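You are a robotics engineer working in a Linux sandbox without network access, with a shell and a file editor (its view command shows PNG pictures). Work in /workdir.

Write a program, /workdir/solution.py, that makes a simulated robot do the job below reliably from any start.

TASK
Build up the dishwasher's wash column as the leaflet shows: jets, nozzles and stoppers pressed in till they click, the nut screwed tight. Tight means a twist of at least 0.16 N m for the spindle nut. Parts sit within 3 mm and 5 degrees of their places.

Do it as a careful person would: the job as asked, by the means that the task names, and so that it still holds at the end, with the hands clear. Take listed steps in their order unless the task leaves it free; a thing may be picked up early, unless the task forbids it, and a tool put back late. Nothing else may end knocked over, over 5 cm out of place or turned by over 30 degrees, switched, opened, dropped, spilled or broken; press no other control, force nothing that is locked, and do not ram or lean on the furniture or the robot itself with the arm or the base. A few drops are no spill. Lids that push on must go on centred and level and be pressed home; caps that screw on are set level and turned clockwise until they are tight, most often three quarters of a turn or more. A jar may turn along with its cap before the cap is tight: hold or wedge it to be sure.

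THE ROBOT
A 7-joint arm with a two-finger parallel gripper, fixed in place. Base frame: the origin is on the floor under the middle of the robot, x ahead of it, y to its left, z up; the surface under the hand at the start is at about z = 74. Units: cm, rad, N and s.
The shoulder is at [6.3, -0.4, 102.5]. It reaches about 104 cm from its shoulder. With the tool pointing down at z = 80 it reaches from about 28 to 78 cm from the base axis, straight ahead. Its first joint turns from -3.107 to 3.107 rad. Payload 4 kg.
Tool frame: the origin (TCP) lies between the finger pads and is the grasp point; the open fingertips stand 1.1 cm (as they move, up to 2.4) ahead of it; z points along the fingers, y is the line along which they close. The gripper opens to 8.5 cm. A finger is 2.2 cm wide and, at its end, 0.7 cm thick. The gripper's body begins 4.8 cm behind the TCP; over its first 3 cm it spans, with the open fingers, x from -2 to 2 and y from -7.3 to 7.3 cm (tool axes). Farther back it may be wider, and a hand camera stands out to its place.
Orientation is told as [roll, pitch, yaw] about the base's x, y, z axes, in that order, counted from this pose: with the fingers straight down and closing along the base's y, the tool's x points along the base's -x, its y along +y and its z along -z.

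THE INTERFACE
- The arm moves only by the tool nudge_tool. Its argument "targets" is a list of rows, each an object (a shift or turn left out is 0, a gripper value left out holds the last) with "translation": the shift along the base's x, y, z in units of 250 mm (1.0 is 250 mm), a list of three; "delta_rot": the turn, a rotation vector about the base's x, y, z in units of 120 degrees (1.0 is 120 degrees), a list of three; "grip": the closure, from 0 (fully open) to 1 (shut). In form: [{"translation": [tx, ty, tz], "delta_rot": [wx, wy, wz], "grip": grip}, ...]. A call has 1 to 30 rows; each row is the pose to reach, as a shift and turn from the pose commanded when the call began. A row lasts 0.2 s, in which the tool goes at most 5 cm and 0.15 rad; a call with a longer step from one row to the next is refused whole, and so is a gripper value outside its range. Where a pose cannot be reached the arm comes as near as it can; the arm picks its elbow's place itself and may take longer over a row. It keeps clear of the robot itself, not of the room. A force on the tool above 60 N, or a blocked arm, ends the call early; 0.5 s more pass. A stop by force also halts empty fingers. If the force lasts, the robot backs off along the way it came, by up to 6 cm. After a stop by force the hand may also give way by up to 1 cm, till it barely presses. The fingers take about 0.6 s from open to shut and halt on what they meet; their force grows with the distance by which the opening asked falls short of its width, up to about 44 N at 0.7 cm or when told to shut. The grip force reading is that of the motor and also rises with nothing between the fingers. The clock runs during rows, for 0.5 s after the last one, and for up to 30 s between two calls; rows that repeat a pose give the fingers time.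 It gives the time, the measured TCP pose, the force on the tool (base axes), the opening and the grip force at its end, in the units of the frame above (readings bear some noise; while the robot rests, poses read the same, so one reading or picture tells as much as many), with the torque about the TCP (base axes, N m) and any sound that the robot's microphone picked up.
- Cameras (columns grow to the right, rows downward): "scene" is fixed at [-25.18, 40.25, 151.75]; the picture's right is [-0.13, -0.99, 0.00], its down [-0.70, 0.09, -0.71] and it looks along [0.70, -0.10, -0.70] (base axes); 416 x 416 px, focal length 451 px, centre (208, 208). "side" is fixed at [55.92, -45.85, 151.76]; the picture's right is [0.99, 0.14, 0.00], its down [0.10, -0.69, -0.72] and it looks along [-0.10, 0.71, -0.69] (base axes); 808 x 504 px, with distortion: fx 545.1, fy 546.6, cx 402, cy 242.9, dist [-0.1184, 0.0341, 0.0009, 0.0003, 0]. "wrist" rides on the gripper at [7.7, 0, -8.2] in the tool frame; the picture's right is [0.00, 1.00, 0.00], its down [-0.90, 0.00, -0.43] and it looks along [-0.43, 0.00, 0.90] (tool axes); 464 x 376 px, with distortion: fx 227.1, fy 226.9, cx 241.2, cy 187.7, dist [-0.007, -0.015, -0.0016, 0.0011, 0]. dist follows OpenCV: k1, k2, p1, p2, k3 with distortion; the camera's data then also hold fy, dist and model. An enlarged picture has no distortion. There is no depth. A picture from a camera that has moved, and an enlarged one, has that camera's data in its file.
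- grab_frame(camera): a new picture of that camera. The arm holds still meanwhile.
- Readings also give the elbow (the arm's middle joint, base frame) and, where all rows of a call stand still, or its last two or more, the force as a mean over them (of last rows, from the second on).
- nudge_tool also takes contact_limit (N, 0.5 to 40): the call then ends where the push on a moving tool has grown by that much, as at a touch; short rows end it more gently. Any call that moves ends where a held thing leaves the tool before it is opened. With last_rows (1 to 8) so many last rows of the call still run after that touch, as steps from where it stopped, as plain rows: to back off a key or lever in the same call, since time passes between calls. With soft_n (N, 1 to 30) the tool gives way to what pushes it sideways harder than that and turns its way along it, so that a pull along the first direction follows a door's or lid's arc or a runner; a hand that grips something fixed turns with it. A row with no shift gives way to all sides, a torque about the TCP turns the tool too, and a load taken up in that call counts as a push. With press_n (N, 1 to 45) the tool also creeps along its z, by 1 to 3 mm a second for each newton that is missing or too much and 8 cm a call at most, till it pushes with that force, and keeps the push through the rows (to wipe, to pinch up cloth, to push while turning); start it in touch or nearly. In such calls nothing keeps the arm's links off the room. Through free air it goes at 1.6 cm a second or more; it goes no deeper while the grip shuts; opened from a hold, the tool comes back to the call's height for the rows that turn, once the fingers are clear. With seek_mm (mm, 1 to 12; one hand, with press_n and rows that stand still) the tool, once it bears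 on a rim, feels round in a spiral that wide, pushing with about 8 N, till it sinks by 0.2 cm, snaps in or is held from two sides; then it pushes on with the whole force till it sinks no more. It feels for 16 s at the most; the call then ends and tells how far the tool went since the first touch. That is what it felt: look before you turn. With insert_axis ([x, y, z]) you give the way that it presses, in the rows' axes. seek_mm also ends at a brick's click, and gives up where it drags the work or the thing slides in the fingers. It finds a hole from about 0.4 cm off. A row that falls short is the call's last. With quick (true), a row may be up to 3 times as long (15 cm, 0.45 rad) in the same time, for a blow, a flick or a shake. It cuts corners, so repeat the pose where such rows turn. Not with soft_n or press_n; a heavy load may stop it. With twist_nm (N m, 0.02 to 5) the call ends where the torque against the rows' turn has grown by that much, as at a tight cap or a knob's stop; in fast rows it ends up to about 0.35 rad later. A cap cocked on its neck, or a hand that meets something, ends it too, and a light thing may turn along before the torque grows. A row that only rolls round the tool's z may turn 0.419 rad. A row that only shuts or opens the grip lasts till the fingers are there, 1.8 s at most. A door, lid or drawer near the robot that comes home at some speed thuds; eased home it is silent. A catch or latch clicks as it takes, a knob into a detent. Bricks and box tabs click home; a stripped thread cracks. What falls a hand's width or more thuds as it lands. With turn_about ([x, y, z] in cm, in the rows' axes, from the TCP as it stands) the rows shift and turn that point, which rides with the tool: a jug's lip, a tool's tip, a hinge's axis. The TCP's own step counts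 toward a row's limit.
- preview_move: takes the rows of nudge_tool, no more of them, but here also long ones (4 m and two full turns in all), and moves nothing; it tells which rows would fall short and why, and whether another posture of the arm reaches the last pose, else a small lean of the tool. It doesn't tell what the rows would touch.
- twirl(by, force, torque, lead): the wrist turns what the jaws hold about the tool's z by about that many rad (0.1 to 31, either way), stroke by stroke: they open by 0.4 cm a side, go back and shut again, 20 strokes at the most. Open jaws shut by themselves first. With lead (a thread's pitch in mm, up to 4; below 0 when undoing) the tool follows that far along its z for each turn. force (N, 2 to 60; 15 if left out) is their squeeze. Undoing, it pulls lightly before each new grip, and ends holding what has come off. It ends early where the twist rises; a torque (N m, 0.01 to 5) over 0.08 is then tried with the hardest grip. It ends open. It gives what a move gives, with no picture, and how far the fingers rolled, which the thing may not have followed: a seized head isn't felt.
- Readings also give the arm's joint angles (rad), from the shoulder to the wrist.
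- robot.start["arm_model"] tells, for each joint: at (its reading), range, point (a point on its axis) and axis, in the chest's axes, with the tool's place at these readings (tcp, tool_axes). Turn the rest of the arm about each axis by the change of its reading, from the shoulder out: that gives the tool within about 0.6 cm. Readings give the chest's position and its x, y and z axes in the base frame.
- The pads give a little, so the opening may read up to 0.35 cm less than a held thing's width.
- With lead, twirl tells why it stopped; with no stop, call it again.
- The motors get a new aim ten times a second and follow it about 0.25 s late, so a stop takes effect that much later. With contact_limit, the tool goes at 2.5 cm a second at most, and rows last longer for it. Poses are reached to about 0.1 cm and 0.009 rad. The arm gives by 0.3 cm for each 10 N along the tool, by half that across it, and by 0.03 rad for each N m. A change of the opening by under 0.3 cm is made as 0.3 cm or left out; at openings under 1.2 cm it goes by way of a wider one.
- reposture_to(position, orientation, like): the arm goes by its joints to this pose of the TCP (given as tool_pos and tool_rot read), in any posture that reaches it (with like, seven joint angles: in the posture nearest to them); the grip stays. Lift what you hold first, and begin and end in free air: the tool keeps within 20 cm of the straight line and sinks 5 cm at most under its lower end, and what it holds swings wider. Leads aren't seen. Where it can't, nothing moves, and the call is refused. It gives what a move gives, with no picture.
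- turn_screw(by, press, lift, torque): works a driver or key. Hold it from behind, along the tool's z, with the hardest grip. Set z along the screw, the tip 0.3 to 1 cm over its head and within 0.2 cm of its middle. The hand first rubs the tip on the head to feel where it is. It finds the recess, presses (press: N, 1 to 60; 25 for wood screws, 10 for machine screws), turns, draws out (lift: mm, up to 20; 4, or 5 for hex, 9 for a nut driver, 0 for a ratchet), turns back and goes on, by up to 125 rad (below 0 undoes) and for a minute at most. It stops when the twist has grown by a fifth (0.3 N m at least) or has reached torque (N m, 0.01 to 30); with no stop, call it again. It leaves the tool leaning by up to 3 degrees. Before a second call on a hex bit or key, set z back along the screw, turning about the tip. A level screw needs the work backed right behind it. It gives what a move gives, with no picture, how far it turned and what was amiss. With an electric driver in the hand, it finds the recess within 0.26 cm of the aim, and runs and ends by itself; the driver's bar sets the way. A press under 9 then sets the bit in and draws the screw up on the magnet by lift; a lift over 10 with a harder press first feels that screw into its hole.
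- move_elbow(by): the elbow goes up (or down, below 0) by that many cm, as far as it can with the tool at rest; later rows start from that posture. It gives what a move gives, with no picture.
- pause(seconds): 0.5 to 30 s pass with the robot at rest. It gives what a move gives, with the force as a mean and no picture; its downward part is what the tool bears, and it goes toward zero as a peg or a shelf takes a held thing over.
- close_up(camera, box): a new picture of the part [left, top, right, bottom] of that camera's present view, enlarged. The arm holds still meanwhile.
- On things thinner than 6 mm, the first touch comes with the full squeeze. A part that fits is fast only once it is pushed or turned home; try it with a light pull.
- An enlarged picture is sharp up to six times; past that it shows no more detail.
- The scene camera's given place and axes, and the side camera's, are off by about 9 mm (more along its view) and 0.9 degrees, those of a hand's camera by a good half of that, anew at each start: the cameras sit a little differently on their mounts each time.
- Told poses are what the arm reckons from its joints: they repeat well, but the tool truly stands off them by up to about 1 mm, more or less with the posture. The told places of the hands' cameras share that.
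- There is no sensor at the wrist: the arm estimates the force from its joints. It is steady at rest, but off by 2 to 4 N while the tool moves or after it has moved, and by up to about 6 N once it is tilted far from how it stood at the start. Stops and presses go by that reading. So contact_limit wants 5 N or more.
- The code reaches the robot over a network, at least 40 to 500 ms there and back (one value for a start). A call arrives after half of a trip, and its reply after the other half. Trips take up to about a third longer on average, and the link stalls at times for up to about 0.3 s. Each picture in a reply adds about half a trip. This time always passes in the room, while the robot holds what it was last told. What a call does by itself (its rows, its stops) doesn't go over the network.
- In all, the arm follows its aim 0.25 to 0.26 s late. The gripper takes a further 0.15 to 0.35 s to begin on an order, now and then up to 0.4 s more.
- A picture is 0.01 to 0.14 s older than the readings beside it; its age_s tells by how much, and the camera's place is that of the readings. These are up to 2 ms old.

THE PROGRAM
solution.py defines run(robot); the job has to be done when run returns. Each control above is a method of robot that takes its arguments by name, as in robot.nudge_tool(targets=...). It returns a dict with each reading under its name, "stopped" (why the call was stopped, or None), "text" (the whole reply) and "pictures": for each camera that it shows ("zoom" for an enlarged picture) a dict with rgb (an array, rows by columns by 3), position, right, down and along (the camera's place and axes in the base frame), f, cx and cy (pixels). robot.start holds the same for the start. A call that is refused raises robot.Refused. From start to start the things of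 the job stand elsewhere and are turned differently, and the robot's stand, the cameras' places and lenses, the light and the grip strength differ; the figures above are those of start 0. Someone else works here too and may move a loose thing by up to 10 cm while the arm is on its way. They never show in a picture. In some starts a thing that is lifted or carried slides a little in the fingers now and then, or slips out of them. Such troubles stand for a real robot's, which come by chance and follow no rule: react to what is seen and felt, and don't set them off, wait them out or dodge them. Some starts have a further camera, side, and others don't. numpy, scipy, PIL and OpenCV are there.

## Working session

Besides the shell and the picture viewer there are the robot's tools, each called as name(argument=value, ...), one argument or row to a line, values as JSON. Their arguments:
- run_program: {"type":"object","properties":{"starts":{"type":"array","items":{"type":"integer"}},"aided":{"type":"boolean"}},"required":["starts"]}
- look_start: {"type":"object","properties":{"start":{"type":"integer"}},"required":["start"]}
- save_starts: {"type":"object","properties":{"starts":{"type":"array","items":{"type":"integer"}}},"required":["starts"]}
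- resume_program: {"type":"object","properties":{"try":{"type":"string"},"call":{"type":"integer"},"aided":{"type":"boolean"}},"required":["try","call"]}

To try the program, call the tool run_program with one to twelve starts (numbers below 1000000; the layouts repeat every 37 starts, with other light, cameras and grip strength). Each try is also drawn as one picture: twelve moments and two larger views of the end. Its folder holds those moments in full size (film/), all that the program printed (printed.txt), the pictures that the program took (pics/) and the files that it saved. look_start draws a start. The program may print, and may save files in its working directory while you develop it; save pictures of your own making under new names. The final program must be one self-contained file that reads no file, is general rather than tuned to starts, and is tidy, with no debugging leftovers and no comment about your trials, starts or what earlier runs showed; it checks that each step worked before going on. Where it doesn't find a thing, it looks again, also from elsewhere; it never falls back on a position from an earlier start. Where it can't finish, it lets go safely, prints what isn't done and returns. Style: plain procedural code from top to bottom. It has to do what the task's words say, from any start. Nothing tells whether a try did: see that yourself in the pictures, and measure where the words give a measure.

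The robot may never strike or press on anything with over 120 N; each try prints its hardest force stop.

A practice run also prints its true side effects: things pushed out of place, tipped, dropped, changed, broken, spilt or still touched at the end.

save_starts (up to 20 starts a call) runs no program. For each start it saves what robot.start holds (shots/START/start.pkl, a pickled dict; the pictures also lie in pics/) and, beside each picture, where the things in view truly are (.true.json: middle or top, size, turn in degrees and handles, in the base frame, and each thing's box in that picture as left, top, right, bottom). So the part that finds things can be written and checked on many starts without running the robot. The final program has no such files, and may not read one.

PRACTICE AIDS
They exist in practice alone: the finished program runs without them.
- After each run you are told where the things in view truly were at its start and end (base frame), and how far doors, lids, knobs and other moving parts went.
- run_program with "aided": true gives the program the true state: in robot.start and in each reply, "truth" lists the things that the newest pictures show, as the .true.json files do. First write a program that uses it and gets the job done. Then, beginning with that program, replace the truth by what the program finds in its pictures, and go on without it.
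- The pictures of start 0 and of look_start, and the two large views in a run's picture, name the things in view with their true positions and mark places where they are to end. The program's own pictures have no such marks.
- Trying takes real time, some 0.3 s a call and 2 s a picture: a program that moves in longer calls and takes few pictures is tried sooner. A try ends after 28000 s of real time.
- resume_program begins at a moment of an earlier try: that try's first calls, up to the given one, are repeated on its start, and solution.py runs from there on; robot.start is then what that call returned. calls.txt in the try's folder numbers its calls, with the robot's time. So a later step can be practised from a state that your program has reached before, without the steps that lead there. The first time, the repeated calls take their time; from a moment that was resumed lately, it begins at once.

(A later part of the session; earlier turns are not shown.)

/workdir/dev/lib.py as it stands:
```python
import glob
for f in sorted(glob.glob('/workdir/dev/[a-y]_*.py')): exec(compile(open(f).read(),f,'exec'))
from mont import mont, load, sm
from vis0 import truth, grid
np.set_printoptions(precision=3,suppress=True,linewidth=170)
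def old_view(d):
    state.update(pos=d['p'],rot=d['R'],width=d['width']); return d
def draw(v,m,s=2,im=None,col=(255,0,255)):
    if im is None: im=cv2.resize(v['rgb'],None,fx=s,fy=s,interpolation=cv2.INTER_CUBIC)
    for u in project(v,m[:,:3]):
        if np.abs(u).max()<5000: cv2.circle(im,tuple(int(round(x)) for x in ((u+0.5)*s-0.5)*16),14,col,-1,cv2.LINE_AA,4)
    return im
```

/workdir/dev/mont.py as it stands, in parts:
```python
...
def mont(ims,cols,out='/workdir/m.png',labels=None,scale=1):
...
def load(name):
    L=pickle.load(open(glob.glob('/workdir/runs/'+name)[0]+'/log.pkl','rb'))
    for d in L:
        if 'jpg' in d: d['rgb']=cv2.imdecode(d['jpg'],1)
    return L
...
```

run_program(
  starts=[112,125,111,114,115,116,117,118,119,120,121,122],
)

```text
start 112: the program ran to its end; ended at 1566 s after 910 calls; force stops 0; side effects: none; picture: runs/037_start112/film.png
truly, at the start (base frame, cm): wash column middle [47.3, 18.8, 81.1], turned -126.0 degrees; filter cup middle [48.5, 47.7, 76.1], turned 86.0 degrees; filter cup middle [74.7, 20.6, 76.1], turned 180.0 degrees; drain bung middle [74.1, 10.7, 76.2], turned -72.0 degrees; slip ring middle [29.0, 29.7, 74.8], turned -45.0 degrees; slip ring middle [61.4, 5.1, 74.8], turned 122.0 degrees; spacer bush middle [31.6, 35.0, 75.2], turned -93.0 degrees; wash arm middle [27.9, 47.7, 76.5], turned 45.0 degrees; rinse arm middle [78.1, 2.8, 76.1], turned -136.0 degrees; wash jet middle [21.4, 32.1, 75.2], turned 23.0 degrees; wash jet middle [19.3, 28.7, 74.8], turned 170.0 degrees; wash jet middle [26.4, 60.9, 74.8], turned 163.0 degrees; wash jet middle [30.1, 57.3, 74.8], turned -27.0 degrees; arm stopper middle [38.2, 48.1, 75.6], turned -45.0 degrees; arm stopper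 middle [39.2, 53.0, 75.4], turned -35.0 degrees; rinse nozzle middle [60.3, -3.8, 75.1], turned 139.0 degrees
truly, at the end (base frame, cm): wash column middle [47.3, 18.8, 81.1], turned -126.0 degrees; filter cup middle [52.0, 23.2, 76.5], turned 175.0 degrees; filter cup middle [44.6, 13.1, 76.5], turned -146.0 degrees; drain bung middle [43.5, 21.7, 76.6], turned 149.0 degrees; slip ring middle [47.3, 18.8, 86.4], turned -113.0 degrees; slip ring middle [47.3, 18.9, 79.4], turned -161.0 degrees; spacer bush middle [47.3, 18.9, 83.2], turned -113.0 degrees; wash arm middle [47.3, 18.9, 81.1], turned 54.0 degrees; rinse arm middle [47.3, 18.8, 85.0], turned 144.0 degrees; wash jet middle [44.2, 14.6, 81.7], turned 118.0 degrees; wash jet middle [50.3, 23.1, 81.7], turned -45.0 degrees; wash jet middle [53.2, 27.0, 81.7], turned 166.0 degrees; wash jet middle [41.4, 10.8, 81.7], turned 109.0 degrees; arm stopper middle [55.8, 30.6, 81.7], turned -160.0 degrees; arm stopper middle [38.8, 7.1, 81.7], turned -156.0 degrees; rinse nozzle middle [36.8, 26.5, 85.6], turned 147.0 degrees

start 125: the program ran to its end; ended at 1056 s after 747 calls; force stops 0; side effects: none; picture: runs/037_start125/film.png
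truly, at the start (base frame, cm): wash column middle [41.7, 31.3, 81.1], turned -146.0 degrees; filter cup middle [41.7, 56.6, 76.1], turned -45.0 degrees; filter cup middle [65.3, 29.7, 76.1], turned -78.0 degrees; drain bung middle [72.8, 26.2, 76.2], turned -45.0 degrees; slip ring middle [23.5, 40.4, 74.8], turned 107.0 degrees; slip ring middle [72.3, 3.0, 74.4], turned 18.0 degrees; spacer bush middle [29.7, 41.0, 75.2], turned 111.0 degrees; wash arm middle [24.4, 58.3, 76.5], turned 45.0 degrees; rinse arm middle [69.6, 13.1, 76.2], turned 45.0 degrees; wash jet middle [14.2, 55.6, 74.8], turned 88.0 degrees; wash jet middle [24.0, 48.1, 75.7], turned -45.0 degrees; wash jet middle [35.6, 55.1, 75.2], turned 62.0 degrees; wash jet middle [15.5, 65.3, 74.8], turned -17.0 degrees; arm stopper middle [30.0, 49.6, 75.4], turned 0.0 degrees; arm stopper middle [22.2, 67.4, 75.0], turned 76.0 degrees; rinse nozzle middle [53.1, 6.8, 75.1], turned 93.0 degrees
truly, at the end (base frame, cm): wash column middle [41.7, 31.3, 81.1], turned -146.0 degrees; filter cup middle [37.3, 27.0, 76.5], turned -76.0 degrees; filter cup middle [47.6, 33.9, 76.5], turned -173.0 degrees; drain bung middle [39.1, 35.3, 76.6], turned 170.0 degrees; slip ring middle [23.5, 40.4, 74.8], turned 107.0 degrees; slip ring middle [41.7, 31.4, 79.4], turned 33.0 degrees; spacer bush middle [29.7, 41.0, 75.2], turned 111.0 degrees; wash arm middle [41.7, 31.3, 81.1], turned 33.0 degrees; rinse arm middle [69.6, 13.1, 76.2], turned 45.0 degrees; wash jet middle [33.3, 25.8, 81.7], turned 45.0 degrees; wash jet middle [37.3, 28.5, 81.7], turned -47.0 degrees; wash jet middle [50.1, 36.8, 81.7], turned 10.0 degrees; wash jet middle [46.1, 34.1, 81.7], turned 135.0 degrees; arm stopper middle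 [53.9, 39.2, 81.7], turned -93.0 degrees; arm stopper middle [29.6, 23.4, 81.7], turned 134.0 degrees; rinse nozzle middle [53.2, 7.3, 75.1], turned 80.0 degrees
 1054 745 ENDED Unfinished('no bush is to be found')

start 111: the program ran to its end; ended at 1451 s after 878 calls; force stops 0; side effects: none; picture: runs/037_start111/film.png
truly, at the start (base frame, cm): wash column middle [47.8, 27.4, 81.1], turned -149.0 degrees; filter cup middle [43.0, 50.9, 76.1], turned -135.0 degrees; filter cup middle [68.7, 26.2, 76.1], turned 156.0 degrees; drain bung middle [72.8, 19.1, 76.2], turned -45.0 degrees; slip ring middle [25.4, 33.2, 74.8], turned -45.0 degrees; slip ring middle [55.4, 9.6, 74.8], turned 82.0 degrees; spacer bush middle [31.7, 37.2, 75.2], turned 13.0 degrees; wash arm middle [24.4, 51.3, 76.5], turned 45.0 degrees; rinse arm middle [78.0, 14.7, 76.2], turned -142.0 degrees; wash jet middle [12.6, 46.7, 74.8], turned 125.0 degrees; wash jet middle [19.1, 35.5, 75.2], turned 27.0 degrees; wash jet middle [27.6, 44.6, 75.7], turned -45.0 degrees; wash jet middle [18.4, 52.6, 74.8], turned -125.0 degrees; arm stopper middle [36.3, 49.1, 75.4], turned 53.0 degrees; arm stopper middle [38.2, 55.2, 75.6], turned -45.0 degrees; rinse nozzle middle [63.4, 0.0, 75.1], turned 143.0 degrees
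truly, at the end (base frame, cm): wash column middle [47.8, 27.4, 81.1], turned -149.0 degrees; filter cup middle [53.8, 29.7, 76.5], turned -97.0 degrees; filter cup middle [43.2, 23.2, 76.5], turned 15.0 degrees; drain bung middle [45.3, 31.4, 76.6], turned 153.0 degrees; slip ring middle [47.8, 27.4, 86.4], turned 85.0 degrees; slip ring middle [47.8, 27.5, 79.4], turned 82.0 degrees; spacer bush middle [47.8, 27.5, 83.2], turned -106.0 degrees; wash arm middle [47.8, 27.5, 81.1], turned 31.0 degrees; rinse arm middle [47.7, 27.4, 85.0], turned 121.0 degrees; wash jet middle [52.3, 30.2, 81.7], turned -68.0 degrees; wash jet middle [43.4, 24.8, 81.7], turned 74.0 degrees; wash jet middle [56.4, 32.6, 81.7], turned -120.0 degrees; wash jet middle [39.2, 22.3, 81.7], turned 141.0 degrees; arm stopper middle [35.4, 20.0, 81.7], turned -51.0 degrees; arm stopper middle [60.2, 35.0, 81.7], turned -104.0 degrees; rinse nozzle middle [54.5, 16.3, 85.5], turned -31.0 degrees

start 114: the program ran to its end; ended at 677 s after 465 calls; force stops 0; side effects: none; picture: runs/037_start114/film.png
truly, at the start (base frame, cm): wash column middle [52.5, 29.3, 81.1], turned -42.0 degrees; filter cup middle [44.7, 47.3, 76.1], turned 165.0 degrees; filter cup middle [76.9, 26.5, 76.1], turned 152.0 degrees; drain bung middle [77.2, 16.6, 76.2], turned 139.0 degrees; slip ring middle [33.2, 30.2, 74.8], turned 3.0 degrees; slip ring middle [64.5, 8.2, 74.8], turned 93.0 degrees; spacer bush middle [34.5, 36.5, 75.2], turned -118.0 degrees; wash arm middle [31.4, 51.3, 76.5], turned 45.0 degrees; rinse arm middle [76.7, 6.0, 76.2], turned 45.0 degrees; wash jet middle [29.2, 34.4, 75.2], turned 143.0 degrees; wash jet middle [24.7, 30.6, 74.8], turned 167.0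 degrees; wash jet middle [26.0, 62.9, 74.8], turned 155.0 degrees; wash jet middle [39.0, 43.8, 75.2], turned -51.0 degrees; arm stopper middle [23.8, 55.9, 75.0], turned -124.0 degrees; arm stopper middle [45.2, 55.2, 75.6], turned -45.0 degrees; rinse nozzle middle [74.8, -7.3, 74.7], turned 48.0 degrees
truly, at the end (base frame, cm): wash column middle [52.5, 29.3, 81.1], turned -42.0 degrees; filter cup middle [57.9, 26.0, 76.5], turned 163.0 degrees; filter cup middle [48.4, 34.4, 77.6], turned 92.0 degrees; drain bung middle [49.4, 25.8, 76.6], turned -93.0 degrees; slip ring middle [33.2, 30.2, 74.8], turned 3.0 degrees; slip ring middle [64.5, 8.2, 74.8], turned 93.0 degrees; spacer bush middle [34.5, 36.5, 75.2], turned -118.0 degrees; wash arm middle [31.4, 51.3, 76.5], turned 45.0 degrees; rinse arm middle [76.7, 6.0, 76.2], turned 45.0 degrees; wash jet middle [29.1, 34.9, 75.2], turned 97.0 degrees; wash jet middle [24.7, 30.6, 74.8], turned 167.0 degrees; wash jet middle [26.0, 62.9, 74.8], turned 155.0 degrees; wash jet middle [39.5, 43.9, 75.2], turned 14.0 degrees; arm stopper middle [23.8, 55.9, 75.0], turned -124.0 degrees; arm stopper middle [45.2, 55.2, 75.6], turned -45.0 degrees; rinse nozzle middle [74.8, -7.3, 74.7], turned 48.0 degrees
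ows, **options)
  File "solution.py", line 1963, in g
    if after: after(r, *a, **k)
              ~~~~~^^^^^^^^^^^^
  File "solution.py", line 1974, in _act
    if state['calls'] > state.get('limit', 9999): state['limit'] = 99999; raise KeyError('too many calls')
                                                                          ^^^^^^^^^^^^^^^^^^^^^^^^^^^^^^^^
KeyError: 'too many calls'

start 115: the program ran to its end; ended at 1580 s after 874 calls; force stops 0; side effects: none; picture: runs/037_start115/film.png
truly, at the start (base frame, cm): wash column middle [42.2, 37.5, 81.1], turned -62.0 degrees; filter cup middle [33.7, 56.2, 76.1], turned -2.0 degrees; filter cup middle [64.0, 36.1, 76.1], turned 50.0 degrees; drain bung middle [69.3, 29.7, 76.2], turned -45.0 degrees; slip ring middle [20.1, 41.4, 74.8], turned 154.0 degrees; slip ring middle [54.1, 18.6, 74.8], turned -111.0 degrees; spacer bush middle [29.7, 51.6, 75.2], turned -45.0 degrees; wash arm middle [30.9, 72.0, 76.4], turned 43.0 degrees; rinse arm middle [66.1, 16.6, 76.2], turned 45.0 degrees; wash jet middle [10.0, 64.2, 74.8], turned -47.0 degrees; wash jet middle [13.6, 49.7, 75.2], turned 83.0 degrees; wash jet middle [17.3, 69.4, 74.8], turned 73.0 degrees; wash jet middle [21.3, 71.4, 74.8], turned -179.0 degrees; arm stopper middle [12.5, 67.8, 75.0], turned 97.0 degrees; arm stopper middle [34.6, 65.8, 75.6], turned -45.0 degrees; rinse nozzle middle [52.7, 8.8, 75.1], turned 120.0 degrees
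truly, at the end (base frame, cm): wash column middle [42.2, 37.5, 81.1], turned -62.0 degrees; filter cup middle [40.4, 43.6, 76.5], turned 61.0 degrees; filter cup middle [46.2, 32.5, 76.5], turned -107.0 degrees; drain bung middle [38.1, 35.3, 76.6], turned -127.0 degrees; slip ring middle [42.2, 37.5, 86.4], turned 159.0 degrees; slip ring middle [42.1, 37.5, 79.4], turned 157.0 degrees; spacer bush middle [42.2, 37.5, 83.2], turned 31.0 degrees; wash arm middle [42.1, 37.5, 81.1], turned 118.0 degrees; rinse arm middle [42.2, 37.4, 85.0], turned 27.0 degrees; wash jet middle [37.5, 46.3, 81.7], turned -163.0 degrees; wash jet middle [46.7, 28.6, 81.7], turned 7.0 degrees; wash jet middle [39.7, 42.1, 81.7], turned -162.0 degrees; wash jet middle [44.5, 32.9, 81.7], turned 50.0 degrees; arm stopper middle [35.4, 50.3, 81.7], turned 50.0 degrees; arm stopper middle [48.8, 24.6, 81.7], turned 132.0 degrees; rinse nozzle middle [36.4, 34.4, 85.6], turned -76.0 degrees

start 116: the program ran to its end; ended at 634 s after 456 calls; force stops 0; side effects: none; picture: runs/037_start116/film.png
truly, at the start (base frame, cm): wash column middle [53.8, 29.6, 81.1], turned -44.0 degrees; filter cup middle [48.6, 69.6, 75.7], turned 154.0 degrees; filter cup middle [70.8, 21.4, 76.1], turned 50.0 degrees; drain bung middle [79.9, 19.1, 76.2], turned -45.0 degrees; slip ring middle [33.8, 32.3, 74.8], turned 48.0 degrees; slip ring middle [58.7, 7.1, 74.8], turned -45.0 degrees; spacer bush middle [41.7, 42.6, 75.2], turned -103.0 degrees; wash arm middle [28.1, 50.9, 76.4], turned 54.0 degrees; rinse arm middle [76.7, 6.0, 76.2], turned 45.0 degrees; wash jet middle [29.5, 35.7, 75.2], turned 138.0 degrees; wash jet middle [33.8, 39.6, 75.2], turned 117.0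 degrees; wash jet middle [34.6, 44.6, 75.7], turned -45.0 degrees; wash jet middle [42.4, 48.5, 75.2], turned 104.0 degrees; arm stopper middle [23.9, 60.8, 75.0], turned -34.0 degrees; arm stopper middle [34.8, 49.9, 75.4], turned -158.0 degrees; rinse nozzle middle [60.6, -0.3, 75.2], turned 91.0 degrees
truly, at the end (base frame, cm): wash column middle [53.8, 29.6, 81.1], turned -44.0 degrees; filter cup middle [48.6, 69.6, 75.7], turned 154.0 degrees; filter cup middle [59.2, 26.2, 76.5], turned 67.0 degrees; drain bung middle [50.6, 26.3, 76.6], turned 57.0 degrees; slip ring middle [33.8, 32.3, 74.8], turned 48.0 degrees; slip ring middle [58.7, 7.1, 74.8], turned -45.0 degrees; spacer bush middle [41.7, 42.6, 75.2], turned -103.0 degrees; wash arm middle [28.1, 50.9, 76.4], turned 54.0 degrees; rinse arm middle [76.7, 6.0, 76.2], turned 45.0 degrees; wash jet middle [29.5, 35.7, 75.2], turned 138.0 degrees; wash jet middle [33.8, 39.6, 75.2], turned 117.0 degrees; wash jet middle [34.6, 44.6, 75.7], turned -45.0 degrees; wash jet middle [42.4, 48.5, 75.2], turned 104.0 degrees; arm stopper middle [23.9, 60.8, 75.0], turned -34.0 degrees; arm stopper middle [34.8, 49.9, 75.4], turned -158.0 degrees; rinse nozzle middle [60.6, -0.3, 75.2], turned 90.0 degrees
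  632 454 ENDED Unfinished('no cup is to be found')

start 117: the program ran to its end; ended at 1938 s after 1003 calls; force stops 0; side effects: none; picture: runs/037_start117/film.png
truly, at the start (base frame, cm): wash column middle [50.8, 36.9, 81.1], turned -48.0 degrees; filter cup middle [45.2, 60.1, 76.1], turned -45.0 degrees; filter cup middle [71.5, 36.7, 76.1], turned 50.0 degrees; drain bung middle [74.7, 24.4, 76.2], turned -89.0 degrees; slip ring middle [34.4, 53.0, 74.8], turned 156.0 degrees; slip ring middle [70.3, 0.3, 74.4], turned 70.0 degrees; spacer bush middle [38.6, 45.4, 74.8], turned 156.0 degrees; wash arm middle [27.9, 61.9, 76.5], turned 45.0 degrees; rinse arm middle [73.2, 16.6, 76.2], turned 45.0 degrees; wash jet middle [29.9, 48.9, 75.2], turned 84.0 degrees; wash jet middle [26.3, 54.5, 75.2], turned 177.0 degrees; wash jet middle [30.0, 58.3, 75.2], turned 0.0 degrees; wash jet middle [39.5, 59.6, 75.2], turned 82.0 degrees; arm stopper middle [25.7, 74.2, 75.0], turned 4.0 degrees; arm stopper middle [23.8, 69.6, 75.0], turned 50.0 degrees; rinse nozzle middle [58.8, 19.1, 75.1], turned 109.0 degrees
truly, at the end (base frame, cm): wash column middle [50.8, 36.9, 81.1], turned -48.0 degrees; filter cup middle [47.5, 42.3, 76.5], turned -120.0 degrees; filter cup middle [55.9, 33.3, 76.5], turned 83.0 degrees; drain bung middle [47.3, 33.7, 76.6], turned 9.0 degrees; slip ring middle [50.8, 37.0, 86.4], turned -135.0 degrees; slip ring middle [50.8, 37.0, 79.4], turned -168.0 degrees; spacer bush middle [50.9, 37.0, 83.2], turned 164.0 degrees; wash arm middle [50.8, 37.0, 81.1], turned 132.0 degrees; rinse arm middle [50.8, 37.0, 85.0], turned -138.0 degrees; wash jet middle [47.4, 40.9, 81.7], turned 24.0 degrees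; wash jet middle [57.5, 29.6, 81.7], turned -113.0 degrees; wash jet middle [54.3, 33.1, 81.7], turned 80.0 degrees; wash jet middle [44.1, 44.4, 81.7], turned 16.0 degrees; arm stopper middle [41.1, 47.8, 81.7], turned -129.0 degrees; arm stopper middle [60.5, 26.2, 81.7], turned 163.0 degrees; rinse nozzle middle [46.0, 32.6, 85.6], turned 5.0 degrees

start 118: the program ran to its end; ended at 1946 s after 1054 calls; force stops 0; side effects: none; picture: runs/037_start118/film.png
truly, at the start (base frame, cm): wash column middle [51.0, 30.4, 81.1], turned -38.0 degrees; filter cup middle [45.5, 51.7, 76.1], turned 155.0 degrees; filter cup middle [73.3, 30.0, 76.1], turned -107.0 degrees; drain bung middle [76.4, 22.6, 76.2], turned -45.0 degrees; slip ring middle [32.0, 36.3, 74.8], turned 134.0 degrees; slip ring middle [55.7, 7.6, 74.8], turned -98.0 degrees; spacer bush middle [42.6, 41.0, 74.8], turned 103.0 degrees; wash arm middle [27.9, 54.8, 76.5], turned 45.0 degrees; rinse arm middle [73.2, 9.5, 76.2], turned 45.0 degrees; wash jet middle [29.5, 49.4, 75.5], turned 145.0 degrees; wash jet middle [16.6, 50.7, 74.8], turned 11.0 degrees; wash jet middle [34.2, 46.6, 75.2], turned 36.0 degrees; wash jet middle [30.9, 65.3, 74.8], turned -54.0 degrees; arm stopper middle [34.9, 55.5, 75.4], turned 77.0 degrees; arm stopper middle [41.7, 58.7, 75.6], turned -45.0 degrees; rinse nozzle middle [62.0, 11.8, 75.1], turned 177.0 degrees
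truly, at the end (base frame, cm): wash column middle [51.0, 30.4, 81.1], turned -38.0 degrees; filter cup middle [56.6, 27.4, 76.5], turned 144.0 degrees; filter cup middle [47.0, 35.2, 76.5], turned -162.0 degrees; drain bung middle [48.0, 26.7, 76.6], turned 94.0 degrees; slip ring middle [51.0, 30.4, 79.4], turned 25.0 degrees; slip ring middle [51.0, 30.4, 86.4], turned -68.0 degrees; spacer bush middle [51.0, 30.4, 83.2], turned -31.0 degrees; wash arm middle [51.1, 30.4, 81.1], turned -38.0 degrees; rinse arm middle [51.0, 30.4, 85.0], turned 51.0 degrees; wash jet middle [47.0, 33.7, 81.7], turned -135.0 degrees; wash jet middle [58.9, 24.3, 81.7], turned -139.0 degrees; wash jet middle [55.2, 27.2, 81.7], turned -121.0 degrees; wash jet middle [43.2, 36.6, 81.7], turned 89.0 degrees; arm stopper middle [62.5, 21.5, 81.7], turned -36.0 degrees; arm stopper middle [39.7, 39.4, 81.7], turned -143.0 degrees; rinse nozzle middle [43.0, 20.2, 85.6], turned -15.0 degrees

start 119: the program ran to its end; ended at 1902 s after 1004 calls; force stops 0; side effects: none; picture: runs/037_start119/film.png
truly, at the start (base frame, cm): wash column middle [42.7, 30.8, 81.1], turned 145.0 degrees; filter cup middle [41.7, 56.6, 76.1], turned -45.0 degrees; filter cup middle [66.6, 29.9, 76.1], turned -78.0 degrees; drain bung middle [71.6, 21.1, 76.2], turned 149.0 degrees; slip ring middle [26.6, 41.7, 74.8], turned -115.0 degrees; slip ring middle [51.6, 14.2, 74.8], turned -45.0 degrees; spacer bush middle [33.2, 48.1, 75.2], turned -45.0 degrees; wash arm middle [24.4, 58.3, 76.5], turned 45.0 degrees; rinse arm middle [69.6, 13.1, 76.2], turned 45.0 degrees; wash jet middle [8.0, 45.9, 74.8], turned -65.0 degrees; wash jet middle [21.2, 40.0, 75.2],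 turned 59.0 degrees; wash jet middle [22.3, 64.8, 75.1], turned 136.0 degrees; wash jet middle [17.3, 64.9, 74.8], turned -12.0 degrees; arm stopper middle [30.2, 59.2, 75.4], turned 48.0 degrees; arm stopper middle [37.1, 65.1, 75.4], turned 141.0 degrees; rinse nozzle middle [63.9, 12.2, 75.1], turned 154.0 degrees
truly, at the end (base frame, cm): wash column middle [42.7, 30.8, 81.1], turned 145.0 degrees; filter cup middle [47.1, 26.3, 76.5], turned -76.0 degrees; filter cup middle [36.9, 33.4, 76.5], turned 61.0 degrees; drain bung middle [45.5, 34.6, 76.6], turned 44.0 degrees; slip ring middle [42.7, 30.8, 86.4], turned -56.0 degrees; slip ring middle [42.7, 30.8, 79.4], turned -69.0 degrees; spacer bush middle [42.7, 30.8, 83.2], turned 151.0 degrees; wash arm middle [42.7, 30.8, 81.1], turned -35.0 degrees; rinse arm middle [42.8, 30.8, 85.0], turned -125.0 degrees; wash jet middle [46.9, 27.8, 81.7], turned -127.0 degrees; wash jet middle [34.5, 36.5, 81.7], turned 59.0 degrees; wash jet middle [38.4, 33.7, 81.7], turned -2.0 degrees; wash jet middle [50.9, 25.1, 81.7], turned -117.0 degrees; arm stopper middle [30.8, 39.1, 81.7], turned 175.0 degrees; arm stopper middle [54.6, 22.5, 81.7], turned 76.0 degrees; rinse nozzle middle [39.0, 25.5, 85.6], turned -76.0 degrees

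start 120: the program ran to its end; ended at 1752 s after 943 calls; force stops 0; side effects: none; picture: runs/037_start120/film.png
truly, at the start (base frame, cm): wash column middle [40.9, 28.8, 81.1], turned -86.0 degrees; filter cup middle [33.5, 49.6, 76.1], turned -140.0 degrees; filter cup middle [64.3, 28.6, 76.1], turned 12.0 degrees; drain bung middle [63.9, 18.8, 76.2], turned 54.0 degrees; slip ring middle [19.0, 35.6, 74.8], turned 167.0 degrees; slip ring middle [52.5, 11.2, 74.8], turned -50.0 degrees; spacer bush middle [24.2, 41.0, 75.2], turned -25.0 degrees; wash arm middle [20.9, 54.8, 76.5], turned 45.0 degrees; rinse arm middle [66.1, 9.5, 76.2], turned 45.0 degrees; wash jet middle [10.3, 51.8, 75.1], turned 122.0 degrees; wash jet middle [14.3, 31.2, 74.8], turned -81.0 degrees; wash jet middle [31.1, 54.9, 75.7], turned 148.0 degrees; wash jet middle [25.4, 53.7, 75.2], turned 109.0 degrees; arm stopper middle [18.1, 65.5, 75.0], turned 40.0 degrees; arm stopper middle [22.3, 68.7, 75.0], turned 50.0 degrees; rinse nozzle middle [52.9, 0.3, 75.1], turned -167.0 degrees
truly, at the end (base frame, cm): wash column middle [40.9, 28.9, 81.1], turned -86.0 degrees; filter cup middle [41.7, 35.2, 76.5], turned 139.0 degrees; filter cup middle [42.7, 22.8, 76.5], turned -34.0 degrees; drain bung middle [36.1, 28.5, 76.6], turned -147.0 degrees; slip ring middle [40.8, 28.8, 86.4], turned 138.0 degrees; slip ring middle [40.8, 28.9, 79.4], turned -126.0 degrees; spacer bush middle [40.9, 28.9, 83.2], turned -103.0 degrees; wash arm middle [40.9, 28.9, 81.1], turned 94.0 degrees; rinse arm middle [40.8, 28.8, 85.0], turned 4.0 degrees; wash jet middle [41.2, 23.7, 81.7], turned 5.0 degrees; wash jet middle [41.6, 18.9, 81.7], turned -66.0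 degrees; wash jet middle [40.5, 34.1, 81.7], turned -166.0 degrees; wash jet middle [40.2, 38.9, 81.8], turned 149.0 degrees; arm stopper middle [39.8, 43.3, 81.7], turned 96.0 degrees; arm stopper middle [41.9, 14.4, 81.8], turned 91.0 degrees; rinse nozzle middle [34.4, 28.3, 85.5], turned 49.0 degrees

start 121: the program ran to its end; ended at 1402 s after 847 calls; force stops 0; side effects: none; picture: runs/037_start121/film.png
truly, at the start (base frame, cm): wash column middle [53.3, 28.2, 81.1], turned 12.0 degrees; filter cup middle [52.3, 53.1, 76.1], turned -45.0 degrees; filter cup middle [74.2, 23.9, 76.1], turned -113.0 degrees; drain bung middle [80.5, 21.9, 76.2], turned 156.0 degrees; slip ring middle [37.6, 34.9, 74.8], turned 4.0 degrees; slip ring middle [60.7, 9.9, 74.8], turned 15.0 degrees; spacer bush middle [46.0, 46.3, 75.2], turned -70.0 degrees; wash arm middle [35.0, 54.8, 76.5], turned 45.0 degrees; rinse arm middle [80.3, 9.6, 76.2], turned 45.0 degrees; wash jet middle [37.1, 41.7, 75.2], turned 147.0 degrees; wash jet middle [24.6, 37.8, 74.8], turned 152.0 degrees; wash jet middle [34.1, 65.0, 74.8], turned -63.0 degrees; wash jet middle [41.7, 51.6, 75.7], turned -45.0 degrees; arm stopper middle [28.6, 62.0, 75.0], turned 53.0 degrees; arm stopper middle [48.8, 58.7, 75.6], turned -45.0 degrees; rinse nozzle middle [67.3, 16.0, 75.1], turned -38.0 degrees
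truly, at the end (base frame, cm): wash column middle [53.3, 28.2, 81.1], turned 12.0 degrees; filter cup middle [59.2, 30.7, 76.5], turned 95.0 degrees; filter cup middle [47.0, 28.0, 76.5], turned -166.0 degrees; drain bung middle [54.2, 23.7, 76.6], turned -46.0 degrees; slip ring middle [53.3, 28.2, 86.4], turned -38.0 degrees; slip ring middle [53.3, 28.2, 79.4], turned -31.0 degrees; spacer bush middle [53.3, 28.2, 83.2], turned -127.0 degrees; wash arm middle [53.3, 28.2, 81.1], turned 12.0 degrees; rinse arm middle [53.4, 28.2, 85.0], turned -78.0 degrees; wash jet middle [43.6, 26.1, 81.7], turned -58.0 degrees; wash jet middle [58.4, 29.3, 81.7], turned -80.0 degrees; wash jet middle [63.1, 30.3, 81.7], turned 127.0 degrees; wash jet middle [48.3, 27.1, 81.7], turned 2.0 degrees; arm stopper middle [39.2, 25.2, 81.7], turned -40.0 degrees; arm stopper middle [67.5, 31.2, 81.7], turned -85.0 degrees; rinse nozzle middle [56.0, 15.5, 85.5], turned -51.0 degrees

start 122: the program ran to its end; ended at 1546 s after 949 calls; force stops 0; side effects: none; picture: runs/037_start122/film.png
truly, at the start (base frame, cm): wash column middle [49.3, 38.3, 81.1], turned 87.0 degrees; filter cup middle [43.1, 55.5, 76.1], turned -20.0 degrees; filter cup middle [69.0, 34.1, 76.1], turned -156.0 degrees; drain bung middle [73.0, 26.9, 76.2], turned 28.0 degrees; slip ring middle [29.5, 45.1, 74.8], turned -33.0 degrees; slip ring middle [53.0, 16.1, 74.8], turned 71.0 degrees; spacer bush middle [38.4, 50.6, 75.2], turned 139.0 degrees; wash arm middle [27.9, 61.9, 76.5], turned 45.0 degrees; rinse arm middle [73.2, 16.6, 76.2], turned 45.0 degrees; wash jet middle [24.0, 48.1, 75.7], turned -45.0 degrees; wash jet middle [27.1, 54.2, 75.2], turned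 0.0 degrees; wash jet middle [32.1, 61.0, 75.2], turned 113.0 degrees; wash jet middle [35.9, 55.9, 75.2], turned 32.0 degrees; arm stopper middle [29.5, 57.1, 75.4], turned -151.0 degrees; arm stopper middle [20.6, 69.3, 75.0], turned 68.0 degrees; rinse nozzle middle [59.0, 8.8, 75.1], turned 34.0 degrees
truly, at the end (base frame, cm): wash column middle [49.3, 38.3, 81.1], turned 87.0 degrees; filter cup middle [48.5, 44.6, 76.5], turned 46.0 degrees; filter cup middle [47.8, 32.3, 76.5], turned -109.0 degrees; drain bung middle [53.9, 38.1, 76.6], turned -180.0 degrees; slip ring middle [49.3, 38.3, 79.4], turned 20.0 degrees; slip ring middle [49.3, 38.3, 86.4], turned 33.0 degrees; spacer bush middle [49.3, 38.3, 83.2], turned 56.0 degrees; wash arm middle [49.4, 38.3, 81.1], turned 86.0 degrees; rinse arm middle [49.3, 38.3, 85.0], turned -3.0 degrees; wash jet middle [49.7, 43.5, 81.7], turned -30.0 degrees; wash jet middle [48.7, 28.3, 81.7], turned -23.0 degrees; wash jet middle [50.0, 48.3, 81.7], turned 120.0 degrees; wash jet middle [49.0, 33.1, 81.7], turned 161.0 degrees; arm stopper middle [48.4, 23.8, 81.7], turned 100.0 degrees; arm stopper middle [50.3, 52.8, 81.7], turned 44.0 degrees; rinse nozzle middle [42.8, 38.7, 85.6], turned -57.0 degrees
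```

```bash
cd /workdir/dev; for d in ../runs/037*; do echo $d $(tail -1 $d/out.txt | cut -c1-150) setbacks $(grep -c SETBACK $d/out.txt) shove $(grep -c '> shove' $d/out.txt) pushed $(grep -c pushed $d/out.txt) sitsF $(grep -c 'sits False' $d/out.txt) NO $(grep -c 'fed NO' $d/out.txt); done
```

```text
../runs/037_start111 1450 876 DONE setbacks 2 shove 0 pushed 0 sitsF 0 NO 0
../runs/037_start112 1565 908 DONE setbacks 2 shove 0 pushed 0 sitsF 0 NO 0
../runs/037_start114 setbacks 0 shove 0 pushed 1 sitsF 1 NO 0
../runs/037_start115 1578 872 DONE setbacks 3 shove 0 pushed 0 sitsF 0 NO 0
../runs/037_start116 632 454 ENDED Unfinished('no cup is to be found') setbacks 1 shove 0 pushed 0 sitsF 0 NO 0
../runs/037_start117 1935 1001 DONE setbacks 7 shove 0 pushed 0 sitsF 0 NO 0
../runs/037_start118 1944 1052 DONE setbacks 5 shove 0 pushed 0 sitsF 0 NO 0
../runs/037_start119 1900 1002 DONE setbacks 3 shove 0 pushed 0 sitsF 0 NO 1
../runs/037_start120 1750 941 DONE setbacks 4 shove 0 pushed 0 sitsF 0 NO 0
../runs/037_start121 1401 845 DONE setbacks 2 shove 0 pushed 0 sitsF 0 NO 0
../runs/037_start122 1545 947 DONE setbacks 5 shove 0 pushed 0 sitsF 0 NO 0
../runs/037_start125 1054 745 ENDED Unfinished('no bush is to be found') setbacks 1 shove 0 pushed 0 sitsF 0 NO 0
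```

```bash
cd /workdir/runs; echo == 114; grep -n -A36 "MOUNT cup" 037_start114/out.txt | tail -42 | cut -c1-200; echo == 116; grep -n "cup" 037_start116/out.txt | cut -c1-200 | head -40; echo == 125; grep -n "bush" 037_start125/out.txt | cut -c1-200 | head -30
```

```text
== 114
45-  287 202     fit sits cup share 0.63 d [0.02 0.01 0.13] turn [-1.  1.  0.] #82
46-  287 202     fit sits cup share 0.68 d [ 0.08 -0.01  0.19] turn [-1.  1. -0.] #82
47-  287 202     fit sits cup share 0.26 d [-0.03 -0.08 -0.42] turn [-2. -1. -0.] #82
48-  287 202     fit sits cup share 0.56 d [ 0.2   0.03 -0.43] turn [-0. -1. -0.] #82
49-  287 202    sits True
50:  287 202 MOUNT cup
51-  287 202   > search
52-  287 202   plan cup seat [76.98 26.62 76.06] tilt 0 lean 20 20 head 24 w 4.30 5.70 cost 0.49 0.11 short 0.16 
53-  290 204     fit refit_loose cup share 0.72 d [-0.04 -0.01  0.13] turn [-0.  0.  0.] #84
54-  296 209     held d [ 0.05  0.   -0.1 ] y -0.00 0 [0.68, 0.67] #85
55-  298 210    taken w 4.08 held [-1.46  0.    4.21] lean 20 [0.69, 0.68, 0.67] #85
56-  298 210   seat [-6.2  1.2 -2.2] lean 20 head -61 short 0.19
57-  304 215     held d [ 0.09  0.   -0.08] y -0.00 0 [0.68, 0.68] #86
58-  309 218    .feel_in 7 p [48.61, 34.58, 81.01] F [1.4, 0.1, 2.0] w 4.08 42.90 stop stopped in row 8: the force on the tool changed by 
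59-  309 218    fed h 1.78 sag 0.00 
60-  312 222     fit sits cup share 0.40 d [-0.01 -0.01  0.04] turn [ 1. -0. -0.] #87
61-  312 222     fit sits cup share 0.49 d [ 0.09 -0.02 -0.14] turn [ 0.  2. -0.] #87
62-  312 222     fit sits cup share 0.52 d [ 0.04 -0.12  0.15] turn [-1. -0. -0.] #87
63-  312 222     fit sits cup share 0.49 d [ 0.1   0.1  -0.14] turn [3. 3. 0.] #87
64-  314 224     fit sits cup share 0.48 d [ 0.01  0.01 -0.09] turn [-1.  1.  0.] #88
65-  314 224     fit sits cup share 0.48 d [ 0.01  0.01 -0.1 ] turn [-1.  1.  0.] #88
66-  314 224     fit sits cup share 0.29 d [-0.01 -0.01  0.17] turn [ 1. -0. -0.] #88
67-  314 224     fit sits cup share 0.57 d [-0.13 -0.07  0.16] turn [ 1. -5. -0.] #88
68-  314 224    sits False
69-  314 224    pressing [-6.2  1.2 -2.2] lean 0 head -27 load 0.00
70-  325 227    pushed None [ 0.02 -0.08  7.57]
71-  325 227   > search
72-  331 233   identify cup [46.71 35.45 76.4 ] share 0.26 [47.67 34.31 76.39] [-0.03  0.03  1.  ] #91
73-  337 237   identify cup [50.51 32.05 76.4 ] share 0.27 [49.4  32.81 74.46] [-0.33  0.62  0.71] #93
74-  348 244   identify cup [39.51 42.85 75.95] share 0.15 [37.94 43.59 74.08] [ 0.06 -0.14  0.99] #96
75-  353 248   identify cup [50.11 38.65 75.95] share 0.22 [49.55 38.78 75.5 ] [-0.71  0.7  -0.  ] #98
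76-  359 252   identify cup [50.31 38.45 76.4 ] share 0.26 [49.46 38.9  75.7 ] [-0.74  0.68  0.04] #100
77-  366 256   identify cup [43.31 31.45 76.4 ] share 0.32 [43.43 31.06 76.32] [-0.67  0.61 -0.41] #102
78-  372 260   identify cup [48.73 34.51 76.45] share 0.43 [47.89 34.25 78.04] [ 0.2  -0.3  -0.93] #104
79-  417 295   identify cup [98.11 13.05 75.95] share 0.31 [97.95 12.15 76.03] [ 0.7   0.71 -0.03] #124
80-  425 299   identify cup [49.71 38.85 75.95] share 0.25 [49.24 39.17 78.37] [-0.66  0.64  0.4 ] #126
81-  434 303   identify cup [63.11  2.05 75.95] share 0.23 [63.64  2.75 75.23] [ 0.71 -0.7  -0.05] #128
82-  442 308   identify cup [85.51  1.65 75.95] share 0.35 [86.04  1.26 76.32] [0.71 0.7  0.02] #130
83-  452 313   identify cup [98.91 13.25 76.4 ] share 0.24 [97.52 13.26 76.19] [0.03 0.   1.  ] #132
84-  460 317   identify cup [50.31 38.65 76.4 ] share 0.17 [49.87 38.74 75.57] [-0.01 -0.05  1.  ] #134
85-  466 321   identify cup [61.71 28.25 76.4 ] share 0.29 [62.   28.11 76.49] [ 0.68  0.73 -0.02] #136
86-  475 325   identify cup [67.11  0.65 76.4 ] share 0.33 [67.46  1.83 76.71] [-0.71 -0.71 -0.03] #138
== 116
19:  189 147   identify cup [70.73 21.39 75.98] share 0.53 [70.8  21.49 76.14] [ 0.02 -0.01 -1.  ] #68
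20:  195 151   identify cup [61.93 12.59 75.98] share 0.21 [61.29 12.9  73.67] [ 0.02 -0.13  0.99] #70
21:  203 155   identify cup [46.13 62.79 75.98] share 0.13 [46.07 63.91 73.5 ] [-0.   -0.13  0.99] #72
22:  216 160   identify cup [85.33  1.39 75.98] share 0.33 [86.21  0.15 75.09] [ 0.71  0.7  -0.01] #74
38:  253 187 MOUNT cup
40:  253 187   plan cup PARK [70.8  21.49 76.14] tilt 179 lean -30 45 head -93 w 4.30 5.70 cost 0.94 3.30 short  
41:  266 192     fit refit_loose cup share 0.10 d [0.05 0.28 0.26] turn [-0. -0.  0.] #83
42:  266 192 !! SETBACK in take the cup is not where it was [70.93 21.11 80.39] w 5.71 [0.168, 1.216, 0.276, 0.688, -0.778, 1.436, -1.176] #84
45:  278 202   identify cup [67.33 12.79 75.98] share 0.73 [67.29 12.93 76.23] [-0. -0.  1.] #87
46:  284 206   identify cup [63.33 27.59 75.98] share 0.26 [63.08 27.84 76.27] [0.69 0.72 0.03] #89
47:  291 210   identify cup [73.33 12.99 75.98] share 0.31 [72.64 13.19 74.83] [ 0.72  0.7  -0.03] #91
48:  291 210   plan cup seat [67.29 12.93 76.09] tilt 0 lean 0 -0 head -42 w 4.30 5.70 cost 0.11 0.04 short 0.15 
49:  298 212     fit refit_loose cup share 0.74 d [-0.05 -0.01  0.12] turn [-1.  0. -0.] #92
55:  324 235     fit sits cup share 0.58 d [ 0.04  0.05 -0.11] turn [-0. -2. -0.] #95
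56:  324 235     fit sits cup share 0.49 d [-0.01 -0.03  0.01] turn [-2.  2. -0.] #95
57:  324 235     fit sits cup share 0.31 d [ 0.05  0.17 -0.47] turn [ 2. -1. -0.] #95
58:  324 235     fit sits cup share 0.44 d [ 0.21 -0.04 -0.52] turn [-0. -1.  0.] #95
60:  324 235 MOUNT cup
62:  361 270   identify cup [45.13 67.39 75.98] share 0.13 [45.   68.15 75.77] [-0.01 -0.07  1.  ] #116
63:  366 274   identify cup [45.53 63.19 75.98] share 0.14 [46.1  64.37 72.8 ] [-0.16 -0.14  0.98] #118
64:  380 280   identify cup [87.33 -1.01 75.98] share 0.35 [87.24 -1.92 74.95] [ 0.71  0.7  -0.07] #120
65:  390 285   identify cup [94.93 -0.61 75.98] share 0.11 [96.15 -0.07 74.6 ] [0.1  0.03 0.99] #122
66:  400 289   identify cup [45.53 68.19 76.43] share 0.34 [47.06 69.13 74.86] [-0.7  -0.   -0.71] #124
67:  407 293   identify cup [51.73 38.79 76.43] share 0.35 [51.99 38.99 77.34] [-0.7  -0.72 -0.02] #126
68:  415 297   identify cup [62.93 28.19 76.43] share 0.33 [63.07 27.88 76.38] [0.69 0.72 0.03] #128
69:  424 302   identify cup [85.53  1.99 76.43] share 0.33 [86.37  0.45 74.06] [ 0.71  0.71 -0.  ] #130
70:  462 343   identify cup [23.33 58.99 75.98] share 0.16 [23.25 60.12 74.12] [ 0.19 -0.39  0.9 ] #154
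71:  474 349   identify cup [44.93 66.79 75.98] share 0.22 [43.43 65.93 74.77] [-0.69 -0.7   0.15] #156
72:  479 353   identify cup [63.33 54.79 75.98] share 0.31 [64.48 55.74 76.08] [-0.03  0.39 -0.92] #158
73:  487 358   identify cup [85.53  1.39 75.98] share 0.38 [86.31  2.1  76.14] [ 0.71 -0.71 -0.02] #160
74:  497 362   identify cup [51.93 38.99 76.43] share 0.33 [52.   39.02 77.48] [-0.7  -0.72 -0.02] #162
75:  505 366   identify cup [65.73 -5.81 76.43] share 0.25 [67.2  -5.95 73.68] [ 0.66 -0.73 -0.19] #164
76:  516 371   identify cup [77.73 34.79 76.43] share 0.27 [79.55 35.54 76.26] [-0.17 -0.18 -0.97] #166
77:  526 377   identify cup [80.73 30.59 76.43] share 0.16 [81.5  31.68 75.64] [-0.05 -0.05  1.  ] #168
78:  576 423   identify cup [44.93 67.19 75.98] share 0.22 [43.85 65.63 75.21] [-0.7  -0.7   0.16] #194
79:  583 428   identify cup [46.93 67.39 75.98] share 0.26 [46.7  69.2  72.36] [-0.08 -0.1   0.99] #196
80:  588 432   identify cup [45.53 62.59 75.98] share 0.11 [46.34 63.68 73.63] [-0.09 -0.1   0.99] #198
81:  599 436   identify cup [94.93 -0.41 75.98] share 0.13 [95.19 -0.33 75.85] [ 0.06 -0.05  1.  ] #200
82:  610 441   identify cup [98.93 12.99 76.43] share 0.26 [97.96 11.98 75.87] [ 0.73  0.68 -0.03] #202
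83:  618 445   identify cup [51.93 38.79 76.43] share 0.29 [51.05 38.76 77.34] [-0.72  0.69  0.01] #204
== 125
13:  162 123   identify bush [29.69 40.89 75.11] share 0.94 [29.72 40.94 75.39] [ 0. -0.  1.] #58
14:  168 127   identify bush [70.49 24.09 75.11] share 0.30 [70.96 23.51 74.11] [ 0.5 -0.5 -0.7] #60
15:  173 131   identify bush [56.49 17.89 75.11] share 0.26 [56.64 17.75 74.95] [ 0.89  0.46 -0.01] #62
228:  760 532 MOUNT bush
230:  799 567   identify bush [29.69 40.89 75.11] share 0.91 [29.68 40.91 75.37] [ 0. -0.  1.] #166
231:  804 571   identify bush [38.29 62.29 75.11] share 0.38 [38.05 62.64 75.09] [-0.71  0.7   0.03] #168
232:  812 576   identify bush [20.49 44.49 75.11] share 0.41 [20.04 43.96 75.14] [ 0.66  0.66 -0.36] #170
233:  818 580   identify bush [31.09 55.09 75.11] share 0.39 [31.23 55.84 73.45] [-0.71  0.7   0.03] #172
234:  830 585   identify bush [68.09 45.29 75.51] share 0.25 [68.52 45.6  73.96] [-0.73 -0.55 -0.41] #174
235:  837 589   identify bush [55.49  8.89 75.51] share 0.50 [55.59  8.98 75.68] [ 0.6   0.6  -0.54] #176
236:  846 594   identify bush [77.09 56.09 75.51] share 0.25 [76.74 55.46 75.74] [-0.56  0.82 -0.08] #178
237:  853 598   identify bush [29.69 40.69 75.51] share 0.87 [29.7  40.95 75.33] [0. 0. 1.] #180
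238:  894 640   identify bush [29.69 40.89 75.11] share 0.91 [29.7  40.91 75.38] [ 0. -0.  1.] #204
239:  900 644   identify bush [20.49 44.49 75.11] share 0.48 [19.97 44.48 73.54] [-0.71  0.7   0.02] #206
240:  906 648   identify bush [38.09 62.09 75.11] share 0.36 [38.07 62.65 75.08] [-0.71  0.7   0.01] #208
241:  915 652   identify bush [55.69  9.29 75.11] share 0.35 [55.64  8.97 74.82] [-0.65  0.65  0.4 ] #210
242:  929 657   identify bush [11.89 87.69 75.51] share 0.41 [10.97 87.66 75.87] [0.95 0.   0.31] #212
243:  941 662   identify bush [55.69  8.89 75.51] share 0.23 [54.22  8.1  75.66] [-0.71  0.7   0.03] #214
244:  950 667   identify bush [20.29 44.09 75.51] share 0.47 [20.05 44.08 74.63] [ 0.71  0.71 -0.01] #216
245:  959 671   identify bush [81.49 21.89 75.51] share 0.32 [82.41 22.65 72.98] [0.7  0.7  0.15] #218
246: 1005 715   identify bush [29.69 40.89 75.11] share 0.90 [29.71 40.91 75.38] [ 0. -0.  1.] #244
247: 1011 719   identify bush [38.09 62.29 75.11] share 0.46 [38.03 62.63 75.1 ] [-0.71  0.71  0.02] #246
248: 1016 723   identify bush [20.49 44.49 75.11] share 0.40 [20.08 43.91 75.02] [ 0.67  0.66 -0.35] #248
249: 1021 727   identify bush [34.69 58.69 75.11] share 0.39 [33.87 58.45 73.33] [-0.71  0.71  0.02] #250
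250: 1033 732   identify bush [68.09 45.29 75.51] share 0.25 [68.51 45.63 73.92] [-0.73 -0.55 -0.41] #252
251: 1042 737   identify bush [66.29 75.49 75.51] share 0.64 [67.04 74.59 76.51] [-0.5   0.86 -0.06] #254
252: 1047 741   identify bush [70.89 64.29 75.51] share 0.21 [70.63 64.99 74.07] [-0.47  0.88 -0.01] #256
253: 1054 745   identify bush [91.29  2.49 75.51] share 0.50 [90.96  0.73 75.47] [ 0.71  0.7  -0.07] #258
254: 1054 745 ENDED Unfinished('no bush is to be found')
```

```bash
cd /workdir/dev; python3 - <<'E'
from lib import *
ims=[];lab=[]
for f,idx in (('037_start114',[86,87,88,91,103,104]),('037_start116',[67,68,123,124,155,156]),('037_start125',[57,58,165])):
    L=load(f)
    for i in idx: ims.append(L[i]['rgb']); lab.append('%s %d'%(f[-3:],i))
ims.append(cv2.imread('/workdir/runs/037_start116/pics/'+sorted(x for x in __import__('os').listdir('/workdir/runs/037_start116/pics') if 'scene' in x and x.endswith('png'))[0])[:376,:,::-1]); lab.append('116 scene')
mont(ims,4,labels=lab,scale=0.8)
E
```

```text
(no output)
```

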